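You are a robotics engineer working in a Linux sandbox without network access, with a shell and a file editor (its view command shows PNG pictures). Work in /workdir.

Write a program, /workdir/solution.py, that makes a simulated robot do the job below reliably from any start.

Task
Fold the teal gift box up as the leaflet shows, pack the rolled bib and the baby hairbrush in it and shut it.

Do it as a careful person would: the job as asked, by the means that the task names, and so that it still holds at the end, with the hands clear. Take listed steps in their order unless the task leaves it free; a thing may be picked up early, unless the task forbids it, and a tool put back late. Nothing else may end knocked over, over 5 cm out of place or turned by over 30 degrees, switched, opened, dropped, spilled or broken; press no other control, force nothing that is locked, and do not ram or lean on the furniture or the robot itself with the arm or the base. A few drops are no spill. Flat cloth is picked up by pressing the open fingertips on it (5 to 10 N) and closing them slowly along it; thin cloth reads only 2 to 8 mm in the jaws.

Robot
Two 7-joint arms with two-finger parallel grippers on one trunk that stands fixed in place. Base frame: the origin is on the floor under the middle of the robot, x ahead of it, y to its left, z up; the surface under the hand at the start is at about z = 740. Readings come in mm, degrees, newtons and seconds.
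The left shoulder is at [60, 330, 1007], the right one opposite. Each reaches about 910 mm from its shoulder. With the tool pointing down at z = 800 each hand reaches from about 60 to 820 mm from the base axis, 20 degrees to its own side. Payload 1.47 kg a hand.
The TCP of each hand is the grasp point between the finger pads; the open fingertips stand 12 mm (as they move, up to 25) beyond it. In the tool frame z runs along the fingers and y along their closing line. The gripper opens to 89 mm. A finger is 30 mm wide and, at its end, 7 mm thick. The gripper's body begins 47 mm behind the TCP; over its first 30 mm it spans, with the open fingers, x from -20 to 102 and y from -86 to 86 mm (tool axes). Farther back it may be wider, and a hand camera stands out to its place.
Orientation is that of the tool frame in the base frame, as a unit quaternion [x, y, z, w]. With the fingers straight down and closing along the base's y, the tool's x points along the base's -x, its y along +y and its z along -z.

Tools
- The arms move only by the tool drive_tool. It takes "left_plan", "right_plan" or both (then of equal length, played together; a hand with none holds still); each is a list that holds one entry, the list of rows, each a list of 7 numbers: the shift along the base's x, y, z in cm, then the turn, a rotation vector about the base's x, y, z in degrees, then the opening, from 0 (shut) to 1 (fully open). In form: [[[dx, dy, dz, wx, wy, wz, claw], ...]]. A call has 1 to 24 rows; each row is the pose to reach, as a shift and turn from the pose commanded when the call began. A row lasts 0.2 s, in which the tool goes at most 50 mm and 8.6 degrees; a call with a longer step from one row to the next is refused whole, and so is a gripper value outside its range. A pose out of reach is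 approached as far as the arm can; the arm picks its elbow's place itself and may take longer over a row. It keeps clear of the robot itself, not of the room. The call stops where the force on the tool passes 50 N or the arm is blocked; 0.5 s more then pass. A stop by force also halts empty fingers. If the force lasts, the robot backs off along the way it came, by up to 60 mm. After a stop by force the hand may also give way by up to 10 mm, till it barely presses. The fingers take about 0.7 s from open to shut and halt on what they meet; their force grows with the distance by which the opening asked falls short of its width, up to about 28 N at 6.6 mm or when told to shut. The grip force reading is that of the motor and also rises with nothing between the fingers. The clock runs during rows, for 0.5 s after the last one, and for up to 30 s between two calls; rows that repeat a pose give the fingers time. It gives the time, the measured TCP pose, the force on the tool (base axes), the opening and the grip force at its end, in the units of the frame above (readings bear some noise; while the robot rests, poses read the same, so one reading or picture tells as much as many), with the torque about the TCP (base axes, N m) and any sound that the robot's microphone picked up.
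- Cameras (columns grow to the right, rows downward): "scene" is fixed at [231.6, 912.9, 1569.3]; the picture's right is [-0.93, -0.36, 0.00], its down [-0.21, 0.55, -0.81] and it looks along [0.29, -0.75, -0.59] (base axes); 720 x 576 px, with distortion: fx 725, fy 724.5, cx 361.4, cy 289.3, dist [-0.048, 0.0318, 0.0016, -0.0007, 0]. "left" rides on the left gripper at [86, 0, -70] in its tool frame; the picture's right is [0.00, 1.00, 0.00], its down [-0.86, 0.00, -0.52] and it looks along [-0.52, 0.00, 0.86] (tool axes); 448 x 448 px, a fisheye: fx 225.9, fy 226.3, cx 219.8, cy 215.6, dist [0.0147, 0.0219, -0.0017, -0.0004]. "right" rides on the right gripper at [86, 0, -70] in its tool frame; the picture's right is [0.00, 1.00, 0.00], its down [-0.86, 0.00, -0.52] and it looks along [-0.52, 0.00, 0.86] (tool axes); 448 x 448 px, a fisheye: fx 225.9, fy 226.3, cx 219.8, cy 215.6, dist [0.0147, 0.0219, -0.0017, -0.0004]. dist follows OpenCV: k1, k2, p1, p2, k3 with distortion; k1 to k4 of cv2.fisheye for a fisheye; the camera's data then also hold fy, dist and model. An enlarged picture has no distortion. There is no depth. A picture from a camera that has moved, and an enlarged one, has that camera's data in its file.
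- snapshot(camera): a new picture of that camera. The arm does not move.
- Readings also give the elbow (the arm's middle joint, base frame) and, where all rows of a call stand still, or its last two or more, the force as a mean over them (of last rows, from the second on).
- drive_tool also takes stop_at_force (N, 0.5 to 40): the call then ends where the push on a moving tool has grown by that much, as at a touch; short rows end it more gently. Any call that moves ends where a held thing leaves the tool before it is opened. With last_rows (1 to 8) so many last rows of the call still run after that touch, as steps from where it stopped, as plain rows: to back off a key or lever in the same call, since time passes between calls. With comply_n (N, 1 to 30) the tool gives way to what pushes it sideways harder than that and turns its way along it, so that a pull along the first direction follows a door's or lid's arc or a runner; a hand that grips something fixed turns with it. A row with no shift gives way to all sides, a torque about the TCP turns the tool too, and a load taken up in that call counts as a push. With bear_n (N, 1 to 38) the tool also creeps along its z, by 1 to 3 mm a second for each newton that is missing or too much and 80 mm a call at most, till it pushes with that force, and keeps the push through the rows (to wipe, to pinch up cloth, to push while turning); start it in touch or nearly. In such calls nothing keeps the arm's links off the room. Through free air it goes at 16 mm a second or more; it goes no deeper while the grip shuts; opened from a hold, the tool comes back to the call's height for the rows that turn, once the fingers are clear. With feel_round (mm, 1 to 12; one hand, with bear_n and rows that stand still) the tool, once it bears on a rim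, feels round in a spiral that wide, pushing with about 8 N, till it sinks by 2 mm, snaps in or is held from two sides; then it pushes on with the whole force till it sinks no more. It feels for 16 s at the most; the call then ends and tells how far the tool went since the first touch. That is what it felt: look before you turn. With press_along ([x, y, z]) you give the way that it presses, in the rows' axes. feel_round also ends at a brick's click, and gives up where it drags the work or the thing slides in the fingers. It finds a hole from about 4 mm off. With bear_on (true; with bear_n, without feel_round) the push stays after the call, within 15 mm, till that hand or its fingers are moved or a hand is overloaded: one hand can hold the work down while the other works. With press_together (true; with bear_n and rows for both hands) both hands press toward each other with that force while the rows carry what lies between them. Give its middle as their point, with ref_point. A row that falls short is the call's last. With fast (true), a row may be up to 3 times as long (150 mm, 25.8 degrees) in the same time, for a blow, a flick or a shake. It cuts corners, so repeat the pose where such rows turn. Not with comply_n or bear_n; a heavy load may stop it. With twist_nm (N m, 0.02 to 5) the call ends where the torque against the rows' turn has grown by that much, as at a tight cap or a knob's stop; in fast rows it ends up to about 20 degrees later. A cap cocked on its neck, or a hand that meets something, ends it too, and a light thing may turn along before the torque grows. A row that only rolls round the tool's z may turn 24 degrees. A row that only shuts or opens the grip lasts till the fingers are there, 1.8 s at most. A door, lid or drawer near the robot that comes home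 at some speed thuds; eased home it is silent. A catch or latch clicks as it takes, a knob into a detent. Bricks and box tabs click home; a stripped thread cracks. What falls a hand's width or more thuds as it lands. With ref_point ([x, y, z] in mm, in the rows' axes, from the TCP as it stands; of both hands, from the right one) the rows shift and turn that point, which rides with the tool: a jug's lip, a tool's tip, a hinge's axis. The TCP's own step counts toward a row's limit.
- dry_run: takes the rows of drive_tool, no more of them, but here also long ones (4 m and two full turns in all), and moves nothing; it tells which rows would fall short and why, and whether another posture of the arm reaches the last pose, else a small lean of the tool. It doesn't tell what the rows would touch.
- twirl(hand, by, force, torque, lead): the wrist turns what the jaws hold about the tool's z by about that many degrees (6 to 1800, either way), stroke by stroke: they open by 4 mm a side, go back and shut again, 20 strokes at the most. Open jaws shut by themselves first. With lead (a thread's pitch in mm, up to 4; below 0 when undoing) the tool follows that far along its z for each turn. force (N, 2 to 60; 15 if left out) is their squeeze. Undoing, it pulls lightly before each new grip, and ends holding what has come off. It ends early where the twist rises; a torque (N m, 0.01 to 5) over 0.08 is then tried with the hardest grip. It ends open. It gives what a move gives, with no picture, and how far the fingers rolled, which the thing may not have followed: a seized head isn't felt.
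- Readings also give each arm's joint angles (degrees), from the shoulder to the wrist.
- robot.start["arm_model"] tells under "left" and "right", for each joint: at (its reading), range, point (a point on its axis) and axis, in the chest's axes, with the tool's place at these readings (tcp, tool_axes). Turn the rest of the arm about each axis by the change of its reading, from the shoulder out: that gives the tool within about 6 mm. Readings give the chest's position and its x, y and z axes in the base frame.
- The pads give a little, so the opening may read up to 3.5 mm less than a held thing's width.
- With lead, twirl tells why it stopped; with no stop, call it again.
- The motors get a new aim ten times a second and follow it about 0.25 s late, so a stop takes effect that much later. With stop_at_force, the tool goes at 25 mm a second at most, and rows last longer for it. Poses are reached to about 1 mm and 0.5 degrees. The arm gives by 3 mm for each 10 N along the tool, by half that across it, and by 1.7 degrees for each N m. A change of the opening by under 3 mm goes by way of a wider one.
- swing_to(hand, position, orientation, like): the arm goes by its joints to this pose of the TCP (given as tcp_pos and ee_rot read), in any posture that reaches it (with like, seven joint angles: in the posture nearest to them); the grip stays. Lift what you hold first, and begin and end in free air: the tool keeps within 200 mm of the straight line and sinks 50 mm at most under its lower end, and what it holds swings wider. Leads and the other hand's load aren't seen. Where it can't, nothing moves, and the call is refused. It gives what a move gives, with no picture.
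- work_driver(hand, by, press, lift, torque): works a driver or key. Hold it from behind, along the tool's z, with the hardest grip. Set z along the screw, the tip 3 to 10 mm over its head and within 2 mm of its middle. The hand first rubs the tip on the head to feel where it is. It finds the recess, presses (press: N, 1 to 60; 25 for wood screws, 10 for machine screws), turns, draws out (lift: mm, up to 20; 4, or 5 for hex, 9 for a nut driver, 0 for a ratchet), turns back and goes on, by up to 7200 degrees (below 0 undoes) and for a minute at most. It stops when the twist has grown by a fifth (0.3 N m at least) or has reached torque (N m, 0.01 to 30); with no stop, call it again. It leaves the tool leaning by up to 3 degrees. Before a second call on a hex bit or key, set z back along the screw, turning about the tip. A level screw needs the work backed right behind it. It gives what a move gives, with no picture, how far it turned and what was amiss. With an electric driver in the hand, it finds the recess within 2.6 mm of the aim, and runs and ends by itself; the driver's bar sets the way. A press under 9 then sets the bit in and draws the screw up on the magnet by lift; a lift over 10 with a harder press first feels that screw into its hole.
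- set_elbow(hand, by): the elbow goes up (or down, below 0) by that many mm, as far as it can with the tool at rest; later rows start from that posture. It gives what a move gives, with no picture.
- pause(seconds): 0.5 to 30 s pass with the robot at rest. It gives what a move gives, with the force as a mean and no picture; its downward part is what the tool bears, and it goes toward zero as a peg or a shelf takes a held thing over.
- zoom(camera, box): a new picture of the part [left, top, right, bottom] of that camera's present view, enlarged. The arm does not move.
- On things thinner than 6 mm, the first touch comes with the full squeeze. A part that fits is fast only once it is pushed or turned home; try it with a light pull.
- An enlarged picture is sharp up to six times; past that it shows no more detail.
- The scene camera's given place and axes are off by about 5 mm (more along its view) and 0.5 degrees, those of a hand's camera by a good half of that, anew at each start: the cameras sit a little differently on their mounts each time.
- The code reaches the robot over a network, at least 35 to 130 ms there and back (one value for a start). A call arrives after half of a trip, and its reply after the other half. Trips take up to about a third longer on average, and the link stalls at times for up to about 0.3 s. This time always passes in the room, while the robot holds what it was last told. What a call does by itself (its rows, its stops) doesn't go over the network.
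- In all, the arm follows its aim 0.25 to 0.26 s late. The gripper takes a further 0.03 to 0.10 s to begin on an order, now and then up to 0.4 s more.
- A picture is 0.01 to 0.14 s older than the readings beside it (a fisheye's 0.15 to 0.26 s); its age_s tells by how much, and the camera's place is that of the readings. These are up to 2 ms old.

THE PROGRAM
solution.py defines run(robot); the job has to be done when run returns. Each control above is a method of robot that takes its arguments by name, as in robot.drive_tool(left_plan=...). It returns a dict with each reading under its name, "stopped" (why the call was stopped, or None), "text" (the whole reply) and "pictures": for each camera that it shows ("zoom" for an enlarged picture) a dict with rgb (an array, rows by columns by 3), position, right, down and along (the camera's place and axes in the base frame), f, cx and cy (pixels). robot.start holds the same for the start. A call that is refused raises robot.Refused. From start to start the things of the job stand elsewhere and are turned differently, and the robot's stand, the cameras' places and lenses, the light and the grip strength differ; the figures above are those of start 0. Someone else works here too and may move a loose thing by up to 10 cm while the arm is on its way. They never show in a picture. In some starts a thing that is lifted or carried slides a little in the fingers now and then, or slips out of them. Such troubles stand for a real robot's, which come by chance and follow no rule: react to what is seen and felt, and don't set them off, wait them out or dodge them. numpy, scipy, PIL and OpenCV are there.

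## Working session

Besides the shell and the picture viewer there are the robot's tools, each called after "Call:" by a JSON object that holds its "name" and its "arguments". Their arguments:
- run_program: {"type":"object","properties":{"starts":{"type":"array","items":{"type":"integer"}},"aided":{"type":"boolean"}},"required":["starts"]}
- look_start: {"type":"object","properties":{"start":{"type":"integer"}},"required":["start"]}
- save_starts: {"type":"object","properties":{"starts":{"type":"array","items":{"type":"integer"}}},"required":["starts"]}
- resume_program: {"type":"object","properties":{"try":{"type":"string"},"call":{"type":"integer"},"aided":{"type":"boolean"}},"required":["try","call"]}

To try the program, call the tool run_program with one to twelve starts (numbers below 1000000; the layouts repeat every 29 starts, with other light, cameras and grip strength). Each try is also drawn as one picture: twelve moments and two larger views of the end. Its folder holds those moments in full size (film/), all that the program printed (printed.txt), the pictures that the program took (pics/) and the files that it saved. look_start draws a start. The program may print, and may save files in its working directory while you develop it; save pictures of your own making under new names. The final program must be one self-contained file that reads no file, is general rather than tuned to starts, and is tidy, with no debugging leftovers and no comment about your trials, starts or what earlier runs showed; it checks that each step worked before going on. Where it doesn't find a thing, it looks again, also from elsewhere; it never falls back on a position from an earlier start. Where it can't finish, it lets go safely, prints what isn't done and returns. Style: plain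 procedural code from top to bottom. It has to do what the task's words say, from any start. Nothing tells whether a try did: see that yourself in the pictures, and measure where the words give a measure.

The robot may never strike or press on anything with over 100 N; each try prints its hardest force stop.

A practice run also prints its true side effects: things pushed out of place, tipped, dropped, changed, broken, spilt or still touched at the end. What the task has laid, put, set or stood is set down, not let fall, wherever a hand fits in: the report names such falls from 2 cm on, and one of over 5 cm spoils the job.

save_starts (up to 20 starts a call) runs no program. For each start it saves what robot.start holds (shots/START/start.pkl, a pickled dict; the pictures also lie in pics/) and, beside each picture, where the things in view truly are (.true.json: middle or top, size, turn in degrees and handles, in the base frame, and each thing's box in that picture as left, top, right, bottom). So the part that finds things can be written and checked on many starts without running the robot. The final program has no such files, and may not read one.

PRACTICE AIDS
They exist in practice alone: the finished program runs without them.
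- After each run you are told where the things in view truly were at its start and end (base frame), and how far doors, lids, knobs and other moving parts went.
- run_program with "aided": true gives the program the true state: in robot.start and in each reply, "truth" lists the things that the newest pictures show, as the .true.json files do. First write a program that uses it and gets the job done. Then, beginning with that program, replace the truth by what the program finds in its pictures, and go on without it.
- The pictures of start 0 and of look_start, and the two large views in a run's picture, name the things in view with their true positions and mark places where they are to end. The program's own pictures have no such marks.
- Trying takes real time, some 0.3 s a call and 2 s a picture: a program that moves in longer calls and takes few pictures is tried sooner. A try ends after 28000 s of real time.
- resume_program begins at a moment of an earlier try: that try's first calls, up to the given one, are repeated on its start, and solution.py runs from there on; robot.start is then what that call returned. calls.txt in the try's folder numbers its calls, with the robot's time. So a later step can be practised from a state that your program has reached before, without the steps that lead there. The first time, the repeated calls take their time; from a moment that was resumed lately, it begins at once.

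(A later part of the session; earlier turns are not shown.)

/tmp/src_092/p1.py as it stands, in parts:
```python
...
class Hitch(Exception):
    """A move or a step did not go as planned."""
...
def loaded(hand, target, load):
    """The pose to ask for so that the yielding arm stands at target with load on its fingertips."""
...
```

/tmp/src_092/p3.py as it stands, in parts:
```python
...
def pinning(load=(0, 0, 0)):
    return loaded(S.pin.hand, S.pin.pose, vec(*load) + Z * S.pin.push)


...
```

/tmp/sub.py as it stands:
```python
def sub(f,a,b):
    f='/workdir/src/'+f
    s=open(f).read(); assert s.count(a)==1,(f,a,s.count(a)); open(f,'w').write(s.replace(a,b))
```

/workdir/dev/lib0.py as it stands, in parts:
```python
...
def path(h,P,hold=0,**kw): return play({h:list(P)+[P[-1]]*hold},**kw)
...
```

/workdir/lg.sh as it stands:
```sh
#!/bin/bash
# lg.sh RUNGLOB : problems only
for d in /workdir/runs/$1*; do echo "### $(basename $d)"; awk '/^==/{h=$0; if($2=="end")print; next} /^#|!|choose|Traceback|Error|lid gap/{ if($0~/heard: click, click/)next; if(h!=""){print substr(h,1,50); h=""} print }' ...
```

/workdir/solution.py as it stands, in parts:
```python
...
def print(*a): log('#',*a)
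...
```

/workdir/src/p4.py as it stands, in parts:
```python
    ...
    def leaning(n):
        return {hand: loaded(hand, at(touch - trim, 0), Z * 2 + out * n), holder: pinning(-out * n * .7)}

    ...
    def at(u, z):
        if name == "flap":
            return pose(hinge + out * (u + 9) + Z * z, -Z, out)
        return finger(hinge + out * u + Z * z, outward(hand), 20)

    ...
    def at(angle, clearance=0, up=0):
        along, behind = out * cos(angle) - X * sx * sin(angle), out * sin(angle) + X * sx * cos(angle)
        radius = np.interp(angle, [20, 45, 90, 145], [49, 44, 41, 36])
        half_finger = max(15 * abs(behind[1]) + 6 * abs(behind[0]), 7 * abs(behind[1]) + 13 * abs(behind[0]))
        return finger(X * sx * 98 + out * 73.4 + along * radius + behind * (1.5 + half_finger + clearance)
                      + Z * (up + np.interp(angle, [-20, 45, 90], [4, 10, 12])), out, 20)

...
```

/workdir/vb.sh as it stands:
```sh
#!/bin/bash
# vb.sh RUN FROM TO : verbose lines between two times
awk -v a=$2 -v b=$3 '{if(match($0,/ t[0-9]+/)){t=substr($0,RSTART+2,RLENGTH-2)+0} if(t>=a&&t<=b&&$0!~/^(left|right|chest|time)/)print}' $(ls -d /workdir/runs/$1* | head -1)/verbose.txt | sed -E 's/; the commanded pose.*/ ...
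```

```bash
cd /workdir; ./lg.sh 093 | sed -E 's/fw=90 wt=8. iw=9. //; s/ ns=.*//'; for d in runs/093_*; do echo "$(basename $d): $(./vb.sh $(basename $d) 0 9999 200 | grep -E '^raise_back' | grep -o ' bw=[0-9]*' | tr -d '\n') n:$(grep -E 'see\((raise_back|fold_panel|level_box)\).* (b|bw)=' $d/log.txt | sed -E 's/.* n([0-9]+) mis ([0-9]+).* (b|bw)=([0-9\/]+).*/\1,\2,\4/' | tr '\n' ' ')"; done
```

```text
### 093_start10
== 1 bring the blank and the things within reach t
  choose [ 580. -130.    0.] [] edge 383.0 -0.005 696
  choose [ 580. -130.    0.] [] edge 383.0 -0.005 696
  choose [ 585.  -127.9    1.4] [] edge 383.0 -0.005 696
== 19 shut the lid t603.8 |box -1 -1 1 y0.2 t0 fw=
  lid gap 140 30 10 |box -1 -1 1 y0.3 t0 bw=37 f=59
  lid gap 0 89 91 |box -1 0 1 y-0.6 t0 bw=88 lid=92 f=86
# The box is folded, packed and shut.
== end t672 |box -1 0 1 y-0.6 t0 bw=88 lid=92 f=86
### 093_start14
== 1 bring the blank and the things within reach t
  choose [ 556. -180.    0.] [] edge 381.0 -0.005 594
  choose [ 554.6 -182.2    0.8] [] edge 381.0 -0.005 594
== 19 shut the lid t592.2 |box -1 -0 1 y-0.1 t0 fw
  lid gap 140 30 10 |box -1 -0 1 y-0.1 t0 bw=37 f=60
  lid gap 0 89 91 |box 0 2 1 y0.0 t0 bw=88 lid=92 f=86
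# The box is folded, packed and shut.
== end t661 |box 0 2 1 y0.0 t0 bw=88 lid=92 f=86
### 093_start2
== 1 bring the blank and the things within reach t
  choose [ 556. -180.    0.] [] edge 380.0 0.0 1438
  choose [ 564.4 -183.5    2.5] [] edge 380.0 0.0 1438
== 19 shut the lid t603.1 |box 0 -0 1 y0.4 t0 fw=9
  lid gap 140 30 10 |box -0 0 1 y0.4 t0 bw=36 f=60
  lid gap 0 89 91 |box 1 2 1 y-0.1 t0 bw=88 lid=92 f=87
# The box is folded, packed and shut.
== end t670 |box 1 2 1 y-0.1 t0 bw=88 lid=92 f=87
### 093_start20
== 1 bring the blank and the things within reach t
  choose [550. 110.   0.] [] edge 432.0 0.0 756
  choose [550. 110.   0.] [] edge 432.0 0.0 756
  choose [565.2 108.5  -3.1] [] edge 432.0 0.0 756
== 19 shut the lid t609.1 |box -0 -1 1 y0.4 t0 fw=
  lid gap 140 30 10 |box -1 -1 1 y0.4 t0 bw=37 f=59
  lid gap 0 89 91 |box -2 -2 1 y0.3 t0 bw=88 lid=92 f=87
# The box is folded, packed and shut.
== end t678 |box -2 -2 1 y0.3 t0 bw=88 lid=92 f=87
### 093_start23
== 1 bring the blank and the things within reach t
  choose [ 508. -120.    0.] [] edge 331.0 0.0 831
  choose [ 518.3 -119.7    6.5] [] edge 331.0 0.0 831
== 3 fold the near side up t93.4 |box -1 2 1 y-0.1
   ! stopped in row 9 (right hand): the force on the tool passed its limit at 50 N (the readings are from after the stop); the commande
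# Could not fold the near side up: a hand was stopped in row 9 (right hand): the force on the tool passed its limit at 50 N (the readings are from after the stop)
== 19 shut the lid t640.3 |box 0 -0 1 y-0.0 t0 fw=
  lid gap 140 30 10 |box 1 0 1 y-0.1 t0 bw=37 f=58
  lid gap 0 89 91 |box 0 0 1 y-0.2 t0 bw=88 lid=93 f=86
# The box is folded, packed and shut.
== end t711 |box 0 0 1 y-0.2 t0 bw=88 lid=93 f=86
### 093_start25
== 1 bring the blank and the things within reach t
  choose [514.6  15.1 -12.2] [] edge 383.0 0.0 1265
== 19 shut the lid t588.2 |box -1 -1 1 y-0.4 t0 fw
  lid gap 140 30 10 |box -1 -1 1 y-0.3 t0 bw=37 f=60
  lid gap 0 89 91 |box 0 -0 1 y-0.4 t0 fw=90 wt=90 iw=90 bw=88 lid=93 f=86
# The box is folded, packed and shut.
== end t656 |box 0 -0 1 y-0.4 t0 fw=90 wt=90 iw=90 bw=88 lid=93 f=86
### 093_start3
== 1 bring the blank and the things within reach t
  choose [563.9  55.1  -2. ] [] edge 382.0 -0.005 1237
== 19 shut the lid t573.1 |box -0 -1 1 y0.3 t0 fw=
  lid gap 140 30 10 |box -0 -1 1 y0.3 t0 bw=38 f=59
  lid gap 0 89 91 |box 2 -1 1 y0.3 t0 bw=88 lid=92 f=87
# The box is folded, packed and shut.
== end t640 |box 2 -1 1 y0.3 t0 bw=88 lid=92 f=87
### 093_start4
== 1 bring the blank and the things within reach t
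  choose [550. -10.   0.] ['bib'] edge 432.0 0.0 987
  choose [550. -10.   0.] [] edge 432.0 0.0 987
  choose [564.9  -9.5  -5.7] [] edge 432.0 0.0 987
== 19 shut the lid t648.5 |box -0 -1 1 y0.3 t0 fw=
  lid gap 140 30 10 |box -0 -1 1 y0.4 t0 bw=36 f=60
  lid gap 0 89 91 |box 0 -1 1 y-0.7 t0 bw=88 lid=92 f=87
# The box is folded, packed and shut.
== end t721 |box 0 -1 1 y-0.7 t0 bw=88 lid=92 f=87
### 093_start5
== 1 bring the blank and the things within reach t
  choose [568. -60.   0.] [] edge 479.0 0.0 735
  choose [568. -60.   0.] [] edge 479.0 0.0 735
  choose [568. -60.   0.] [] edge 479.0 0.0 735
  choose [568. -60.   0.] [] edge 479.0 0.0 735
  choose [571.9 -59.9   1.1] [] edge 479.0 0.0 735
== 19 shut the lid t700.8 |box -1 -0 1 y-0.2 t0 fw
  lid gap 140 30 10 |box -1 -0 1 y-0.2 t0 bw=37 f=59
  lid gap 0 89 91 |box 0 1 1 y0.3 t0 bw=88 lid=92 f=86
# The box is folded, packed and shut.
== end t769 |box 0 1 1 y0.3 t0 bw=88 lid=92 f=86
### 093_start7
== 1 bring the blank and the things within reach t
  choose [508. -60.   0.] [] edge 332.0 0.0 1437
  choose [508. -60.   0.] [] edge 332.0 0.0 1437
  choose [498.7 -58.4  -2.2] [] edge 332.0 0.0 1437
== 19 shut the lid t600.4 |box -0 -1 1 y0.5 t0 fw=
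  lid gap 140 30 10 |box -0 -1 1 y0.5 t0 bw=36 f=57
  lid gap 0 89 91 |box 1 -0 1 y0.4 t0 fw=90 wt=90 iw=90 bw=88 lid=92 f=87
# The box is folded, packed and shut.
== end t666 |box 1 -0 1 y0.4 t0 fw=90 wt=90 iw=90 bw=88 lid=92 f=87
093_start10:  bw=86 bw=50 bw=38 n:466,4,37/38 296,3,38/38 222,1,39/38 138,2,38/38 460,0,38/38 612,0,39/39 
093_start14:  bw=86 bw=50 bw=38 n:466,3,38/38 302,1,41/38 238,1,39/38 156,1,40/38 500,0,38/38 628,0,38/39 
093_start2:  bw=86 bw=50 bw=38 n:440,7,37/38 340,4,39/38 276,4,40/38 196,4,41/38 566,0,37/37 800,0,38/38 
093_start20:  bw=86 bw=50 bw=38 n:410,3,38/38 318,3,38/38 222,3,39/38 154,2,39/38 554,0,38/38 686,0,38/37 
093_start23:  bw=85 bw=49 bw=38 n:408,4,38/38 358,9,39/38 296,10,40/37 220,9,41/37 568,0,37/37 594,0,37/38 
093_start25:  bw=86 bw=50 bw=38 n:418,3,38/38 310,7,39/38 242,8,40/38 190,8,40/38 606,0,38/38 614,0,38/38 
093_start3:  bw=87 bw=51 bw=39 n:556,2,39/39 322,3,40/39 238,2,40/39 166,2,40/39 558,0,39/39 686,0,39/39 
093_start4:  bw=86 bw=50 bw=38 n:396,6,38/38 318,13,39/38 248,19,40/38 164,12,39/38 610,0,38/38 632,0,38/37 
093_start5:  bw=86 bw=50 bw=38 n:332,2,38/38 184,7,42/38 100,9,41/38 100,8,39/38 526,0,38/38 502,0,38/38 
093_start7:  bw=86 bw=51 bw=38 n:400,4,38/38 352,5,39/38 286,4,40/38 244,6,40/38 588,0,38/38 696,0,36/36 
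```

```bash
cd /workdir; cp -r src /tmp/src_093; ./vb.sh 093_start23 93 118 200; echo; ./vb.sh 064_start17 60 130 200 | grep -B6 -A2 "passed its limit" | head -14; grep -l "passed its limit" runs/0[6-9]*/log.txt
```

```text
inspect:1060 t93|F 1.0 -68.5 224.8 F -0 -1 -0|L -0.7 5.4 9.0 F -0 0 25 |box -2 2 1 y-0.3 t0 fs=83
  see(fold_panel) t93 [ 517.9 -121.4    6.1] n612 mis 6/3469 err 0.6 -2.4 y0.1 fs=83/83
== 3 fold the near side up t93.4 |box -1 2 1 y-0.1 t0 fs=83
   ! stopped in row 9 (right hand): the force on the tool passed its limit at 50 N (the readings are from after the stop); the commande
lift_edge:1116 t96|F -163.7 -5.2 5.3 F 0 -1 2|L -0.0 5.5 9.7 F 0 1 2 |box -1 2 1 y-0.1 t0 fs=83
# Could not fold the near side up: a hand was stopped in row 9 (right hand): the force on the tool passed its limit at 50 N (the readings are from after the stop)
back_off:1564 t100|F -163.3 -5.1 5.5 F -0 0 -1|L 10.8 95.1 227.2 F 0 -0 0 |box -1 2 1 y-0.1 t0 fs=83
back_off:1564 t102|F -167.3 -53.3 228.4 F -1 -1 -0|L 11.1 95.0 227.2 F 0 1 0 |box -1 2 1 y-0.1 t0 fs=83
pin:1080 t104|F 0.3 -73.2 217.8 F 1 -1 -0|L 0.5 8.3 117.1 F -1 -0 1 |box -1 2 1 y-0.1 t0 fs=83
inspect:1060 t106|F -1.3 -66.1 221.6 F -1 -0 0|L 0.3 8.5 117.1 F -1 1 -0 |box -1 2 1 y-0.1 t0 fs=83
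  see(pin) t106 [ 518.4 -120.8    5.9] n662 mis 0/4073 err 1.2 -2.0 y-0.1 fs=83/83
pin:1092 t108|F -1.7 -66.7 221.5 F 1 0 -0|L -1.1 3.0 14.3 F -1 -0 -0 |box -1 2 1 y0.1 t0 fs=83
pin:1094 t110|F -2.1 -66.5 221.7 F -1 0 -1|L 0.5 5.0 9.1 F 0 -2 24 |box -1 2 1 y0.1 t0 fs=83
inspect:1060 t111|F -0.5 -69.0 219.4 F 1 0 -0|L 0.5 5.0 9.1 F 0 -1 26 |box -1 2 1 y0.1 t0 fs=83
  see(pin) t111 [ 518.  -120.8    6. ] n626 mis 6/3530 err 0.8 -1.9 y0.0 fs=83/83
lift_edge:1116 t114|F -163.9 -4.0 7.0 F -0 0 0|L 0.9 5.0 9.1 F 1 -1 26 |box -1 2 1 y-0.0 t0 fs=83
lift_edge:1118 t116|F -156.0 -6.1 5.5 F -3 1 1|L 0.9 5.0 9.1 F 1 -2 26 |box -1 2 1 y-0.0 t0 fs=83
lift_edge:1120 t117|F -155.4 -6.0 5.4 F -11 -0 4|L 0.8 5.1 9.2 F 8 -2 25 |box -1 2 1 y-0.0 t0 fs=83

fold_panel:1075 t76|F 70.8 -4.5 31.8 F 6 1 7|L -1.5 7.3 9.2 F 2 -2 24 |box -1 1 1 y-0.4 t0 fs=140 ffe=-10 fbe=-10
fold_panel:1078 t86|F 133.7 -7.4 104.9 F 0 0 -0|L -1.7 7.3 9.2 F 2 -2 24 |box -1 1 1 y-0.4 t0 fs=83
inspect:978 t88|F 0.6 -64.9 221.0 F 0 -1 0|L -1.7 7.3 9.2 F 2 -2 24 |box -1 1 1 y-0.4 t0 fs=83
  see(fold_panel) t88 [ 571.5 -171.4    2.1] n492 mis 0/3522 err -1.6 -1.3 y0.1 fs=83/83
== 3 fold the near side up t87.7 |box 2 1 1 y-0.1 t0 fs=83
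lift_edge:1026 t91|F -166.6 -7.6 6.6 F -0 -0 0|L 0.5 7.9 9.2 F 1 -2 24 |box 2 1 1 y-0.1 t0 fs=83
   ! stopped in row 3 (right hand): the force on the tool passed its limit at 50 N (the readings are from after the stop); the commande
lift_edge:1028 t92|F -162.9 -5.4 5.1 F 0 0 1|L 0.3 8.0 9.6 F -0 1 2 |box 2 1 1 y-0.1 t0 fs=83
# Could not fold the near side up: a hand was stopped in row 3 (right hand): the force on the tool passed its limit at 50 N (the readings are from after the stop)
back_off:1439 t95|F -162.7 -5.4 5.2 F 0 -1 -0|L 2.6 97.6 227.2 F -1 -1 -1 |box 2 1 1 y-0.1 t0 fs=83
back_off:1439 t98|F -162.2 -15.7 228.1 F -1 0 -0|L 2.9 97.4 227.3 F -1 0 -0 |box 2 1 1 y-0.1 t0 fs=83
runs/060_start1/log.txt
runs/061_start12/log.txt
runs/061_start7/log.txt
runs/064_start17/log.txt
runs/069_start12/log.txt
runs/093_start23/log.txt
```

```bash
cd /workdir; for r in 060_start1 061_start12 061_start7 069_start12 064_start17 093_start23; do echo "## $r $(grep choose runs/$r/log.txt | tail -1 | cut -c1-70)"; grep -A1 -B1 "^   ! stopped.*passed its limit" runs/$r/verbose.txt | sed -E 's/: the force on the tool.*//' | cut -c1-130; done; echo; echo "landing heights (z after the descent), near side / far side / wings:"; for d in runs/093_*; do echo "$(basename $d) $(grep -E '^lift_edge:1116' $d/verbose.txt | awk -F'|' '{split($2,a," "); split($3,b," "); if (a[4]<12 && (a[2]>100||a[2]<-100||a[3]<-150)) printf "F(%.0f,%.0f,%.1f) ",a[2],a[3],a[4]; else printf "L(%.0f,%.0f,%.1f) ",b[2],b[3],b[4]}')"; done; grep -A12 "lift_edge:1116 t96" runs/093_start23/joints.txt | head -3; grep "lift_edge:1116" runs/093_start23/joints.txt
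```

```text
## 060_start1   choose [569.4 -39.2   1.8] [] edge 382.0 0.0 1393
== 11 fold the lid's far wing t359.2 |box 0 -1 2 y0.2 t0 fw=90 wt=84 iw=96 f=59 ns=89 nfe=90 nbe=83 fs=89 ffe=90 fbe=82
   ! stopped in row 7 (left hand)
lift_edge:1022 t362|F -2.0 198.0 9.4 F -1 0 3|L 149.1 215.4 5.4 F 0 -0 1 |box 0 -1 1 y0.2 t0 fw=90 wt=84 iw=96 f=59 ns=89 nfe=90 n
## 061_start12   choose [510.3 -22.7   5.6] [] edge 333.0 0.005 1364
slide_blank:937 t31|F -0.5 -164.5 7.6 F 0 1 10|L 69.9 284.9 7.7 F 1 2 16 |box -0 -1 2 y-0.1 t0 
   ! stopped in row 8 (left hand)
slide_blank:945 t33|F 46.9 -155.5 8.3 F -0 0 1|L -18.0 297.6 5.1 F -3 1 6 |box -6 0 2 y20.0 t0 
## 061_start7   choose [496.8 -58.   -2.5] [] edge 332.0 0.0 1435
slide_blank:937 t27|F -0.4 -165.3 7.5 F 1 -2 13|L -0.5 286.8 7.5 F -0 0 11 |box 2 -0 2 y0.5 t0 
   ! stopped in row 3 (right hand)
slide_blank:945 t28|F -90.1 -143.2 7.9 F -0 -0 0|L 60.6 283.8 8.1 F -1 0 1 |box -36 14 2 y-20.0 t0 
--
slide_blank:937 t41|F 0.5 -165.0 7.7 F -1 -2 18|L 0.1 284.8 7.7 F -0 -1 11 |box 2 -1 1 y0.2 t0 
   ! stopped in row 2 (right hand)
slide_blank:945 t42|F -86.8 -142.5 7.9 F 0 -0 1|L 57.1 283.2 8.0 F -0 0 1 |box -35 14 1 y-18.0 t0 
## 069_start12   choose [514.4 -20.7   5.1] [] edge 333.0 0.005 1407
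slide_blank:937 t32|F 0.5 -164.7 7.6 F 3 -1 9|L 69.9 285.5 7.5 F -0 2 18 |box -0 -1 2 y-0.1 t0 
   ! stopped in row 21 (left hand)
slide_blank:945 t36|F 42.5 -155.6 8.3 F -0 0 1|L -10.4 298.2 5.0 F -1 0 4 |box -1 2 1 y19.0 t0 
## 064_start17   choose [ 573.3 -169.2    2.4] [] edge 380.0 -0.005 1368
lift_edge:1026 t91|F -166.6 -7.6 6.6 F -0 -0 0|L 0.5 7.9 9.2 F 1 -2 24 |box 2 1 1 y-0.1 t0 fs=83
   ! stopped in row 3 (right hand)
lift_edge:1028 t92|F -162.9 -5.4 5.1 F 0 0 1|L 0.3 8.0 9.6 F -0 1 2 |box 2 1 1 y-0.1 t0 fs=83
## 093_start23   choose [ 518.3 -119.7    6.5] [] edge 331.0 0.0 831
== 3 fold the near side up t93.4 |box -1 2 1 y-0.1 t0 fs=83
   ! stopped in row 9 (right hand)
lift_edge:1116 t96|F -163.7 -5.2 5.3 F 0 -1 2|L -0.0 5.5 9.7 F 0 1 2 |box -1 2 1 y-0.1 t0 fs=83

landing heights (z after the descent), near side / far side / wings:
093_start10 F(165,-6,9.1) F(-165,-7,6.8) F(1,-210,3.0) L(-0,343,2.1) L(152,212,7.4) L(-151,214,9.1) 
093_start14 F(164,-5,8.4) F(-164,-5,8.9) F(0,-210,3.6) L(1,342,2.4) L(152,215,7.0) L(-153,215,9.2) 
093_start2 F(165,-5,7.6) F(-165,-5,8.5) F(-0,-210,3.2) L(1,342,2.9) L(153,216,7.8) L(-151,214,8.1) 
093_start20 F(164,-6,8.9) F(-166,-7,6.8) F(-0,-211,2.9) L(-1,341,1.5) L(152,216,7.8) L(-152,216,7.2) 
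093_start23 F(164,-3,8.9) F(-164,-5,5.3) F(-164,-4,7.0) F(1,-210,2.9) L(-1,343,2.3) L(155,215,9.0) L(-153,219,9.3) 
093_start25 F(164,-6,7.2) F(-164,-6,6.4) F(0,-211,2.5) L(-0,342,2.8) L(152,215,7.1) L(-151,215,8.7) 
093_start3 F(163,-6,8.9) F(-162,-7,9.3) F(-0,-212,3.2) L(-0,341,3.5) L(151,216,5.5) L(-151,217,9.4) 
093_start4 F(164,-5,9.2) F(-165,-6,6.3) F(0,-210,5.3) L(-0,340,3.7) L(152,214,11.1) L(-151,215,7.8) 
093_start5 F(165,-6,7.4) F(-164,-6,9.3) F(0,-211,2.4) L(-0,342,3.3) L(152,214,8.2) L(-153,214,8.2) 
093_start7 F(165,-6,7.7) F(-166,-4,6.7) F(0,-212,2.5) L(-0,340,2.2) L(153,216,9.6) L(-154,215,8.2) 
lift_edge:1116 t96 n 9 r [ 28   2  -1 156  52  24  62] el [ 115 -303 1299] aim-meas [0. 0. 0.]
back_off:1564 t100 n 13 l [ 37   8  -7 110  29  48 110] el [ 135  281 1289] aim-meas [-1.2 -0.3  1. ]
back_off:1564 t102 n 11 r [ 15 -32  -4 144  19  67  88] el [ -45 -367 1283] aim-meas [-1.1  0.4 -1.2]
lift_edge:1116 t63 n 9 r [14 49 -1 79 26 53 81] el [ 306 -270 1157] aim-meas [ 0.6 -2.6 -1.1]
lift_edge:1116 t96 n 9 r [ 28   2  -1 156  52  24  62] el [ 115 -303 1299] aim-meas [0. 0. 0.]
lift_edge:1116 t114 n 9 r [ 28   1  -2 156  51  24  64] el [ 112 -299 1297] aim-meas [-0.5 -2.1  0.7]
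lift_edge:1116 t226 n 9 r [ 16  22 -15 126  11  33  76] el [ 218 -300 1256] aim-meas [-1.  -0.1  0.1]
lift_edge:1116 t395 n 8 l [ 28  15 -13 137   6  29 106] el [ 173  283 1276] aim-meas [ 0.8 -1.1  0.7]
lift_edge:1116 t422 n 9 l [ 24  40 -11  97  39  43  83] el [ 270  249 1199] aim-meas [-3.4 -0.2 -1.2]
lift_edge:1116 t450 n 9 l [ 55   2 -13 156  63  16  78] el [ 105  284 1298] aim-meas [ 1.3 -3.5 -1.5]
```

```bash
cd /workdir; python3 - <<'E'
import glob,re,collections,numpy as np
src=open('runs/093_start23/solution.py').read().split('\n')
D=collections.defaultdict(list)
for d in glob.glob('runs/093_*'):
    for l in open(d+'/verbose.txt'):
        m=re.match(r'(\w+):(\d+) t\d+\|F (\S+) (\S+) (\S+) F (\S+) (\S+) (\S+).*?\|L (\S+) (\S+) (\S+) F (\S+) (\S+) (\S+)',l)
        if not m: continue
        v=[float(x) for x in m.groups()[2:]]
        for h,w in (('F',v[:6]),('L',v[6:])):
            if w[2]<16 and w[5]<8:
                vert=abs(w[0])<20 and (w[1]<-150 or w[1]>300) and m[1]!='slide_blank'
                D[(int(m[2]),m[1],'vert' if vert else 'lean')].append(w[2])
for k,z in sorted(D.items()):
    if len(z)>5: print(k,len(z),'min %.1f med %.1f max %.1f'%(min(z),np.median(z),max(z)),src[k[0]-1].strip()[:80])
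E
```

```text
Traceback (most recent call last):
  File "<stdin>", line 8, in <module>
ValueError: could not convert string to float: '1|held'
```

```bash
cd /workdir; cat > /tmp/low.py <<'E'
import glob,re,collections,sys,numpy as np
ds=glob.glob('/workdir/runs/%s_*'%sys.argv[1])
src=open(ds[0]+'/solution.py').read().split('\n')
D=collections.defaultdict(list)
N=r'(-?[\d.]+)'
for d in ds:
    for l in open(d+'/verbose.txt'):
        m=re.match(rf'(\w+):(\d+) t\d+\|F {N} {N} {N} F {N} {N} {N}.*?\|L {N} {N} {N} F {N} {N} {N}',l)
        if not m: continue
        v=[float(x) for x in m.groups()[2:]]
        for h,w in (('F',v[:6]),('L',v[6:])):
            if w[2]<16 and w[5]<8:
                vert=abs(w[0])<20 and (w[1]<-150 or w[1]>300) and m[1]!='slide_blank'
                D[(int(m[2]),m[1],'vert' if vert else 'lean')].append(w[2])
for k,z in sorted(D.items()):
    if len(z)>5: print(k,len(z),'min %.1f med %.1f max %.1f'%(min(z),np.median(z),max(z)),src[k[0]-1].strip()[:80])
E
python3 /tmp/low.py 093
```

```text
(879, 'pick', 'lean') 23 min 1.8 med 5.0 max 13.5 if move({hand: [lifted(grasp, 60), grasp]}, step=15, stop_at_force=8):
(884, 'pick', 'lean') 23 min 0.5 med 1.5 max 9.4 move({hand: around._replace(opening=0)}, hold=3)
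(898, 'set_down', 'lean') 23 min 1.8 med 4.4 max 9.7 if move({hand: lifted(target, -1)}, step=15, stop_at_force=16 if name in S.falle
(902, 'set_down', 'lean') 23 min 3.0 med 5.9 max 11.4 move({hand: S.aim[hand]._replace(opening=max(width(hand), GRIPS[name][1]) + 16)}
(917, 'carry', 'lean') 21 min 12.5 med 13.4 max 14.6 move({hand: lifted(grasp, 12)}, step=6)
(1018, 'slide_blank', 'lean') 28 min 10.9 med 12.7 max 14.1 move({hand: lifted(touching(hand), 5) for hand in HANDS}, free=True)
(1092, 'pin', 'lean') 44 min 11.0 med 14.1 max 15.8 move({hand: [lifted(target, 70 - point[2] / 2), lifted(target, 5)]}, free=True)
(1116, 'lift_edge', 'lean') 42 min 5.3 med 8.2 max 11.1 move({hand: [at(touch + 9, 90), at(touch + 9, 3)]}, free=True)
(1116, 'lift_edge', 'vert') 20 min 1.5 med 2.9 max 5.3 move({hand: [at(touch + 9, 90), at(touch + 9, 3)]}, free=True)
(1118, 'lift_edge', 'lean') 39 min 3.5 med 5.2 max 5.8 move({hand: [at(touch + 7, 1), at(touch + 6, 0), loaded(hand, at(touch + 5, 0), 
(1118, 'lift_edge', 'vert') 20 min -0.1 med 0.0 max 0.3 move({hand: [at(touch + 7, 1), at(touch + 6, 0), loaded(hand, at(touch + 5, 0), 
(1120, 'lift_edge', 'lean') 39 min 3.7 med 5.1 max 5.7 move(leaning(push * .6), step=2, hold=2)
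(1120, 'lift_edge', 'vert') 19 min -0.1 med 0.1 max 0.9 move(leaning(push * .6), step=2, hold=2)
(1122, 'lift_edge', 'lean') 40 min 3.4 med 5.2 max 5.8 move(leaning(push), step=2, hold=2)
(1122, 'lift_edge', 'vert') 20 min -0.0 med 0.2 max 1.0 move(leaning(push), step=2, hold=2)
(1138, 'lift_edge', 'lean') 40 min 6.8 med 8.8 max 10.6 move({hand: [at(touch - trim + 8, z - 5), at(touch - trim + 16, 4)], holder: pin
(1138, 'lift_edge', 'vert') 20 min 3.0 med 4.0 max 6.1 move({hand: [at(touch - trim + 8, z - 5), at(touch - trim + 16, 4)], holder: pin
(1203, 'sweep_ear', 'lean') 56 min 6.4 med 9.3 max 15.9 move({hand: [at(start, 14, 70), at(start, 14)]}, free=True)
(1251, 'curl_inner_wall', 'lean') 10 min 13.7 med 14.7 max 15.4 move({hand: [on_face(0, top) for top in (140, 155, 165)]}, step=6, hold=1)
(1297, 'stand_front_up', 'lean') 7 min 13.9 med 15.5 max 15.6 move({S.F: astride(-138, 4, 88, 15)}, step=10)
(1309, 'roll_inner_wall', 'lean') 10 min 11.4 med 12.3 max 13.6 move({S.F: loaded(S.F, astride(*stage), Z * 4)}, step=4, turn_step=3, hold=1)
(1312, 'roll_inner_wall', 'lean') 10 min 4.5 med 7.0 max 7.3 move({S.F: astride(-82, 6, 30, -2)}, step=4, hold=1)
(1313, 'roll_inner_wall', 'lean') 9 min 4.0 med 7.1 max 8.1 move({S.F: S.aim[S.F]._replace(opening=0)}, hold=3)
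(1316, 'roll_inner_wall', 'lean') 12 min 5.1 med 7.0 max 8.0 move({S.F: loaded(S.F, pinch, Y * 18 - Z * 3), S.L: pinning(Z * 6 - Y * 12)},
(1320, 'roll_inner_wall', 'lean') 10 min 4.6 med 6.8 max 7.8 move({S.F: astride(-78, 6, width(S.F), 0)._replace(opening=0), S.L: pinning()}, 
(1330, 'lock_front', 'lean') 10 min 7.3 med 9.5 max 10.7 move({S.F: lifted(S.aim[S.F], 2)._replace(opening=45)}, hold=2)
```

```bash
cd /workdir; python3 - <<'E'
import sys; sys.path.insert(0,'/tmp')
from sub import sub
sub('p4.py','''    move({hand: [at(touch + 9, 90), at(touch + 9, 3)]}, free=True)
    for _ in range(3):
        move({hand: [at(touch + 7, 1), at(touch + 6, 0), loaded(hand, at(touch + 5, 0), Z * 2),
                     loaded(hand, at(touch + 2, 0), Z * 2 + out), leaning(2)[hand]], holder: pinning()})
''','''    move({hand: [at(touch + 9, 90), at(touch + 9, 6)]}, free=True)
    for _ in range(3):
        move({hand: [at(touch + 9, 3), at(touch + 7, 1), at(touch + 6, 0), loaded(hand, at(touch + 5, 0), Z * 2),
                     loaded(hand, at(touch + 2, 0), Z * 2 + out), leaning(2)[hand]], holder: pinning()})
''')
sub('p4.py','[at(start, 14, 70), at(start, 14)]','[at(start, 14, 70), at(start, 14, 2)]')
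E
python3 rs.py 093_start2 10 16
cat > dev/faults.py <<'E'
FAULTS=[('tip_tray',9),('tip_tray',22),('fold_panel',5),('level_box',4),('level_box',8)]
_mv=move
def move(targets,**k):
    f=sys._getframe(1).f_code.co_name
    n=max(1 if isinstance(p,Pose) else len(p) for p in targets.values())
    if FAULTS and f==FAULTS[0][0] and n>=9:
        m=FAULTS.pop(0)[1]
        _mv({h:p[:m] for h,p in targets.items()},**k)
        raise Hitch('INJECTED %s %d'%(f,m))
    return _mv(targets,**k)
E
cat dev/faults.py >> src/e.py; ./b.sh
```

```text
08:13:25
093_start2
283.2
145 283.2 s drive_tool
146 283.3 s snapshot
08:13:25
```

Call:
{"name": "resume_program", "arguments": {"try": "093_start2", "call": 146, "aided": true}}

```text
start 2: the program ran to its end; ended at 637 s after 193 calls; force stops 0; side effects: none; picture: runs/094_start2/film.png
truly, at the start (base frame, mm): teal gift box middle [585.0, -206.0, 741.0], turned 8.0 degrees; rolled bib middle [553.0, 214.0, 753.0], turned -14.0 degrees; teal gift box inside top [585.0, -205.0, 743.0], turned 8.0 degrees; baby hairbrush middle [472.0, -466.0, 752.0], turned 35.0 degrees; teal gift box left front ear middle [478.0, -326.0, 741.0], turned to -0.0 degrees (shut 90.0, open 0.0); thumb nut middle [475.0, -610.0, 748.0], turned 90.0 degrees; teal gift box left lid wing middle [444.0, -20.0, 741.0], turned to 0.0 degrees (shut 90.0, open 0.0); teal gift box inner wall middle [609.0, -367.0, 741.0], turned to -0.0 degrees (shut 90.0, open 0.0); teal gift box wall top middle [604.0, -338.0, 741.0], turned to -0.0 degrees (shut 90.0, open 0.0); teal gift box lid middle [555.0, -7.0, 741.0], turned to 0.0 degrees (shut 90.0, open 0.0); teal gift box lid flap middle [541.0, 85.0, 741.0], turned to 0.0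 degrees (shut 90.0, open 0.0); teal gift box front wall middle [600.0, -308.0, 741.0], turned to -0.0 degrees (shut 90.0, open 0.0); teal gift box left back ear middle [448.0, -123.0, 741.0], turned to 0.0 degrees (shut 90.0, open 0.0); thumb nut middle [475.0, -672.0, 748.0], turned 90.0 degrees; teal gift box back wall middle [570.0, -104.0, 741.0], turned to -0.0 degrees (shut 90.0, open 0.0); teal gift box left side middle [463.0, -224.0, 741.0], turned to 0.0 degrees (shut 90.0, open 0.0)
truly, at the end (base frame, mm): teal gift box middle [565.0, -183.0, 741.0], turned 93.0 degrees; rolled bib middle [615.0, 209.0, 753.0], turned -11.0 degrees; teal gift box inside top [563.0, -183.0, 743.0], turned 93.0 degrees; baby hairbrush middle [472.0, -466.0, 752.0], turned 35.0 degrees; teal gift box left lid wing middle [396.0, -283.0, 828.0], turned to 89.9 degrees (shut 90.0, open 0.0); teal gift box right lid wing middle [387.0, -101.0, 828.0], turned to 95.6 degrees (shut 90.0, open 0.0); teal gift box left back ear middle [498.0, -254.0, 769.0], turned to 95.9 degrees (shut 90.0, open 0.0); teal gift box right back ear middle [491.0, -119.0, 769.0], turned to 96.0 degrees (shut 90.0, open 0.0); teal gift box right side middle [560.0, -86.0, 768.0], turned to 89.0 degrees (shut 90.0, open 0.0); teal gift box left side middle [569.0, -280.0, 768.0], turned to 89.0 degrees (shut 90.0, open 0.0); teal gift box lid flap middle [324.0, -194.0, 869.0], turned to 59.1 degrees (shut 90.0, open 0.0); teal gift box lid middle [383.0, -191.0, 809.0], turned to -1.5 degrees (shut 90.0, open 0.0); teal gift box wall top middle [638.0, -180.0, 795.0], turned to 86.0 degrees (shut 90.0, open 0.0); teal gift box back wall middle [466.0, -188.0, 756.0], turned to 33.6 degrees (shut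 90.0, open 0.0); teal gift box inner wall middle [634.0, -180.0, 769.0], turned to 93.2 degrees (shut 90.0, open 0.0); teal gift box front wall middle [641.0, -180.0, 768.0], turned to 89.5 degrees (shut 90.0, open 0.0)
truly, parts that move: teal gift box left front ear turns from 90 (shut) to 0 (open) degrees: -0 at the start, -17.1 to 141.4 on the way, 89.6 at the end; teal gift box left lid wing turns from 90 (shut) to 0 (open) degrees: 0 at the start, 0 to 159.4 on the way, 89.9 at the end; teal gift box inner wall turns from 90 (shut) to 0 (open) degrees: -0 at the start, -0 to 107.4 on the way, 93.2 at the end; teal gift box wall top turns from 90 (shut) to 0 (open) degrees: -0 at the start, -0.1 to 155.1 on the way, 86 at the end; teal gift box lid turns from 90 (shut) to 0 (open) degrees: 0 at the start, -1.5 to 0.4 on the way, -1.5 at the end; teal gift box lid flap turns from 90 (shut) to 0 (open) degrees: 0 at the start, -0.1 to 105.8 on the way, 59.1 at the end; teal gift box front wall turns from 90 (shut) to 0 (open) degrees: -0 at the start, -0 to 90.5 on the way, 89.5 at the end; teal gift box left back ear turns from 90 (shut) to 0 (open) degrees: 0 at the start, -17.1 to 165.7 on the way, 95.9 at the end
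```

```bash
cd /workdir; sed -E 's/fw=90 wt=8. iw=9. //; s/ ns=.*//' runs/094*/log.txt | cut -c1-150; ./vb.sh 094 280 999 190 | grep -E "^(back_off)" | sed -E 's/fw=90 wt=8. iw=9. //; s/ ns=.*//; s/\|F.*\|box/ box/'
```

```text
== 10 fold the back wall up t283.3 |box 0 2 1 y0.0 t0
  see(pin) t291 [ 565.5 -183.1    3.1] n300 mis 0/3370 err 0.4 -1.1 y0.1 
  see(pin) t295 [ 566.1 -183.5    3.1] n280 mis 0/3351 err 1.0 -1.6 y0.1 
  see(pin) t324 [ 565.4 -183.8    2.9] n406 mis 4/3401 err 0.3 -2.9 y-0.1 
  see(pin) t329 [ 565.7 -183.8    2.9] n342 mis 7/2988 err 0.5 -2.8 y-0.1 
# Could not fold the back wall up: INJECTED tip_tray 9
  see(raise_back) t344 [ 563.8 -167.8    2.6] n996 mis 0/3592 0/1939 err -0.1 0.2 y0.6 bw=6/6 b=-0/0
  see(pin) t351 [ 563.3 -168.6    2.7] n324 mis 0/3488 err -0.7 -0.5 y0.7 bw=3/6
  see(pin) t355 [ 563.8 -169.     2.7] n300 mis 0/3424 err 0.8 -1.0 y0.7 bw=4/6
  see(pin) t383 [ 563.5 -169.7    2.3] n424 mis 3/3513 err 0.3 -2.8 y0.3 bw=6/6
  see(pin) t388 [ 563.1 -168.3    2.3] n404 mis 4/3091 err 0.0 -2.3 y0.3 b=8/7
# Could not fold the back wall up: INJECTED tip_tray 22
  see(raise_back) t408 [ 562.9 -167.9    2.6] n938 mis 0/3470 0/1808 err -0.5 -8.9 y0.6 bw=-0/27 b=27/27
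  see(pin) t414 [ 563.5 -168.7    2.4] n580 mis 1/3480 err 0.1 -9.8 y0.4 b=27/27
  see(pin) t419 [ 563.  -168.4    2.4] n542 mis 4/3111 err -0.4 -9.4 y0.4 b=27/27
  see(raise_back) t441 [ 563.  -167.9    2.4] n458 mis 5/2821 err 0.2 -17.9 y0.4 b=39/40
== 11 fold the lid's flap t440.6 |box -0 18 50 y-0.4 t40 bw=40
  see(pin) t449 [ 563.1 -167.7    2.6] n502 mis 2/2507 err 0.3 -17.8 y0.6 b=41/40
  see(pin) t454 [ 563.  -168.     2.5] n512 mis 3/2014 err 0.2 -18.1 y0.5 b=41/40
# Could not fold the lid's flap: INJECTED fold_panel 5
  see(pin) t480 [ 563.1 -170.4    2.4] n354 mis 43/2430 err 0.4 -16.5 y0.4 b=39/38
  see(pin) t485 [ 562.3 -170.3    2.4] n370 mis 38/1972 err -0.4 -16.3 y0.4 b=39/38
  see(fold_panel) t528 [ 563.  -170.1    2.6] n350 mis 4/1658 err 0.2 -16.2 y0.6 b=40/38 f=61/59
== 12 fold the lid's far wing t527.9 |box -0 16 49 y-0.6 t38 bw=38 f=59
  see(fold_panel) t556 [ 563.  -170.7    2.6] n294 mis 3/1512 err 0.3 -16.8 y0.6 b=40/38 fw=94/96 f=61/59
== 13 fold the lid's near wing t556.1 |box -0 17 49 y-0.6 t38 bw=38 f=59
  see(fold_panel) t584 [ 562.1 -170.4    2.1] n206 mis 4/1388 err -0.5 -16.4 y0.1 b=41/38 fw=96/96 f=60/59 nw=90/92
== 14 set the box level t584.2 |box 1 16 49 y-0.1 t38 bw=38 f=59
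  see(level_box) t590 [ 562.3 -172.2    2.4] n596 mis 0/2935 0/1453 err -0.4 -18.2 y0.4 b=38/38 fw=96/96 f=58/59 nw=93/92
# Could not set the box level: INJECTED level_box 4
  see(level_box) t606 [ 563.9 -170.1    2.1] n778 mis 0/2223 0/2138 err -0.1 -1.1 y0.1 bw=33/34 fw=96/96 f=56/59 nw=89/90
== 15 turn the lid out of the way t606.4 |box 0 1 1 y-0.1 t0 bw=34 f=59
  see(turn_box) t610 [ 563.4 -169.6    2. ] n770 mis 0/2173 0/2131 err -0.7 -0.6 y-0.0 bw=33/34 fw=96/96 f=57/59 nw=89/90
  see(turn_box) t636 [ 565.4 -184.9   92.5] n656 mis 0/2444 0/2408 err -2.0 -0.3 y-0.5 bw=32/34 fw=97/96 f=57/59 nw=89/90
== end |box 2 0 1 y0.5 t0 bw=34 f=59
```

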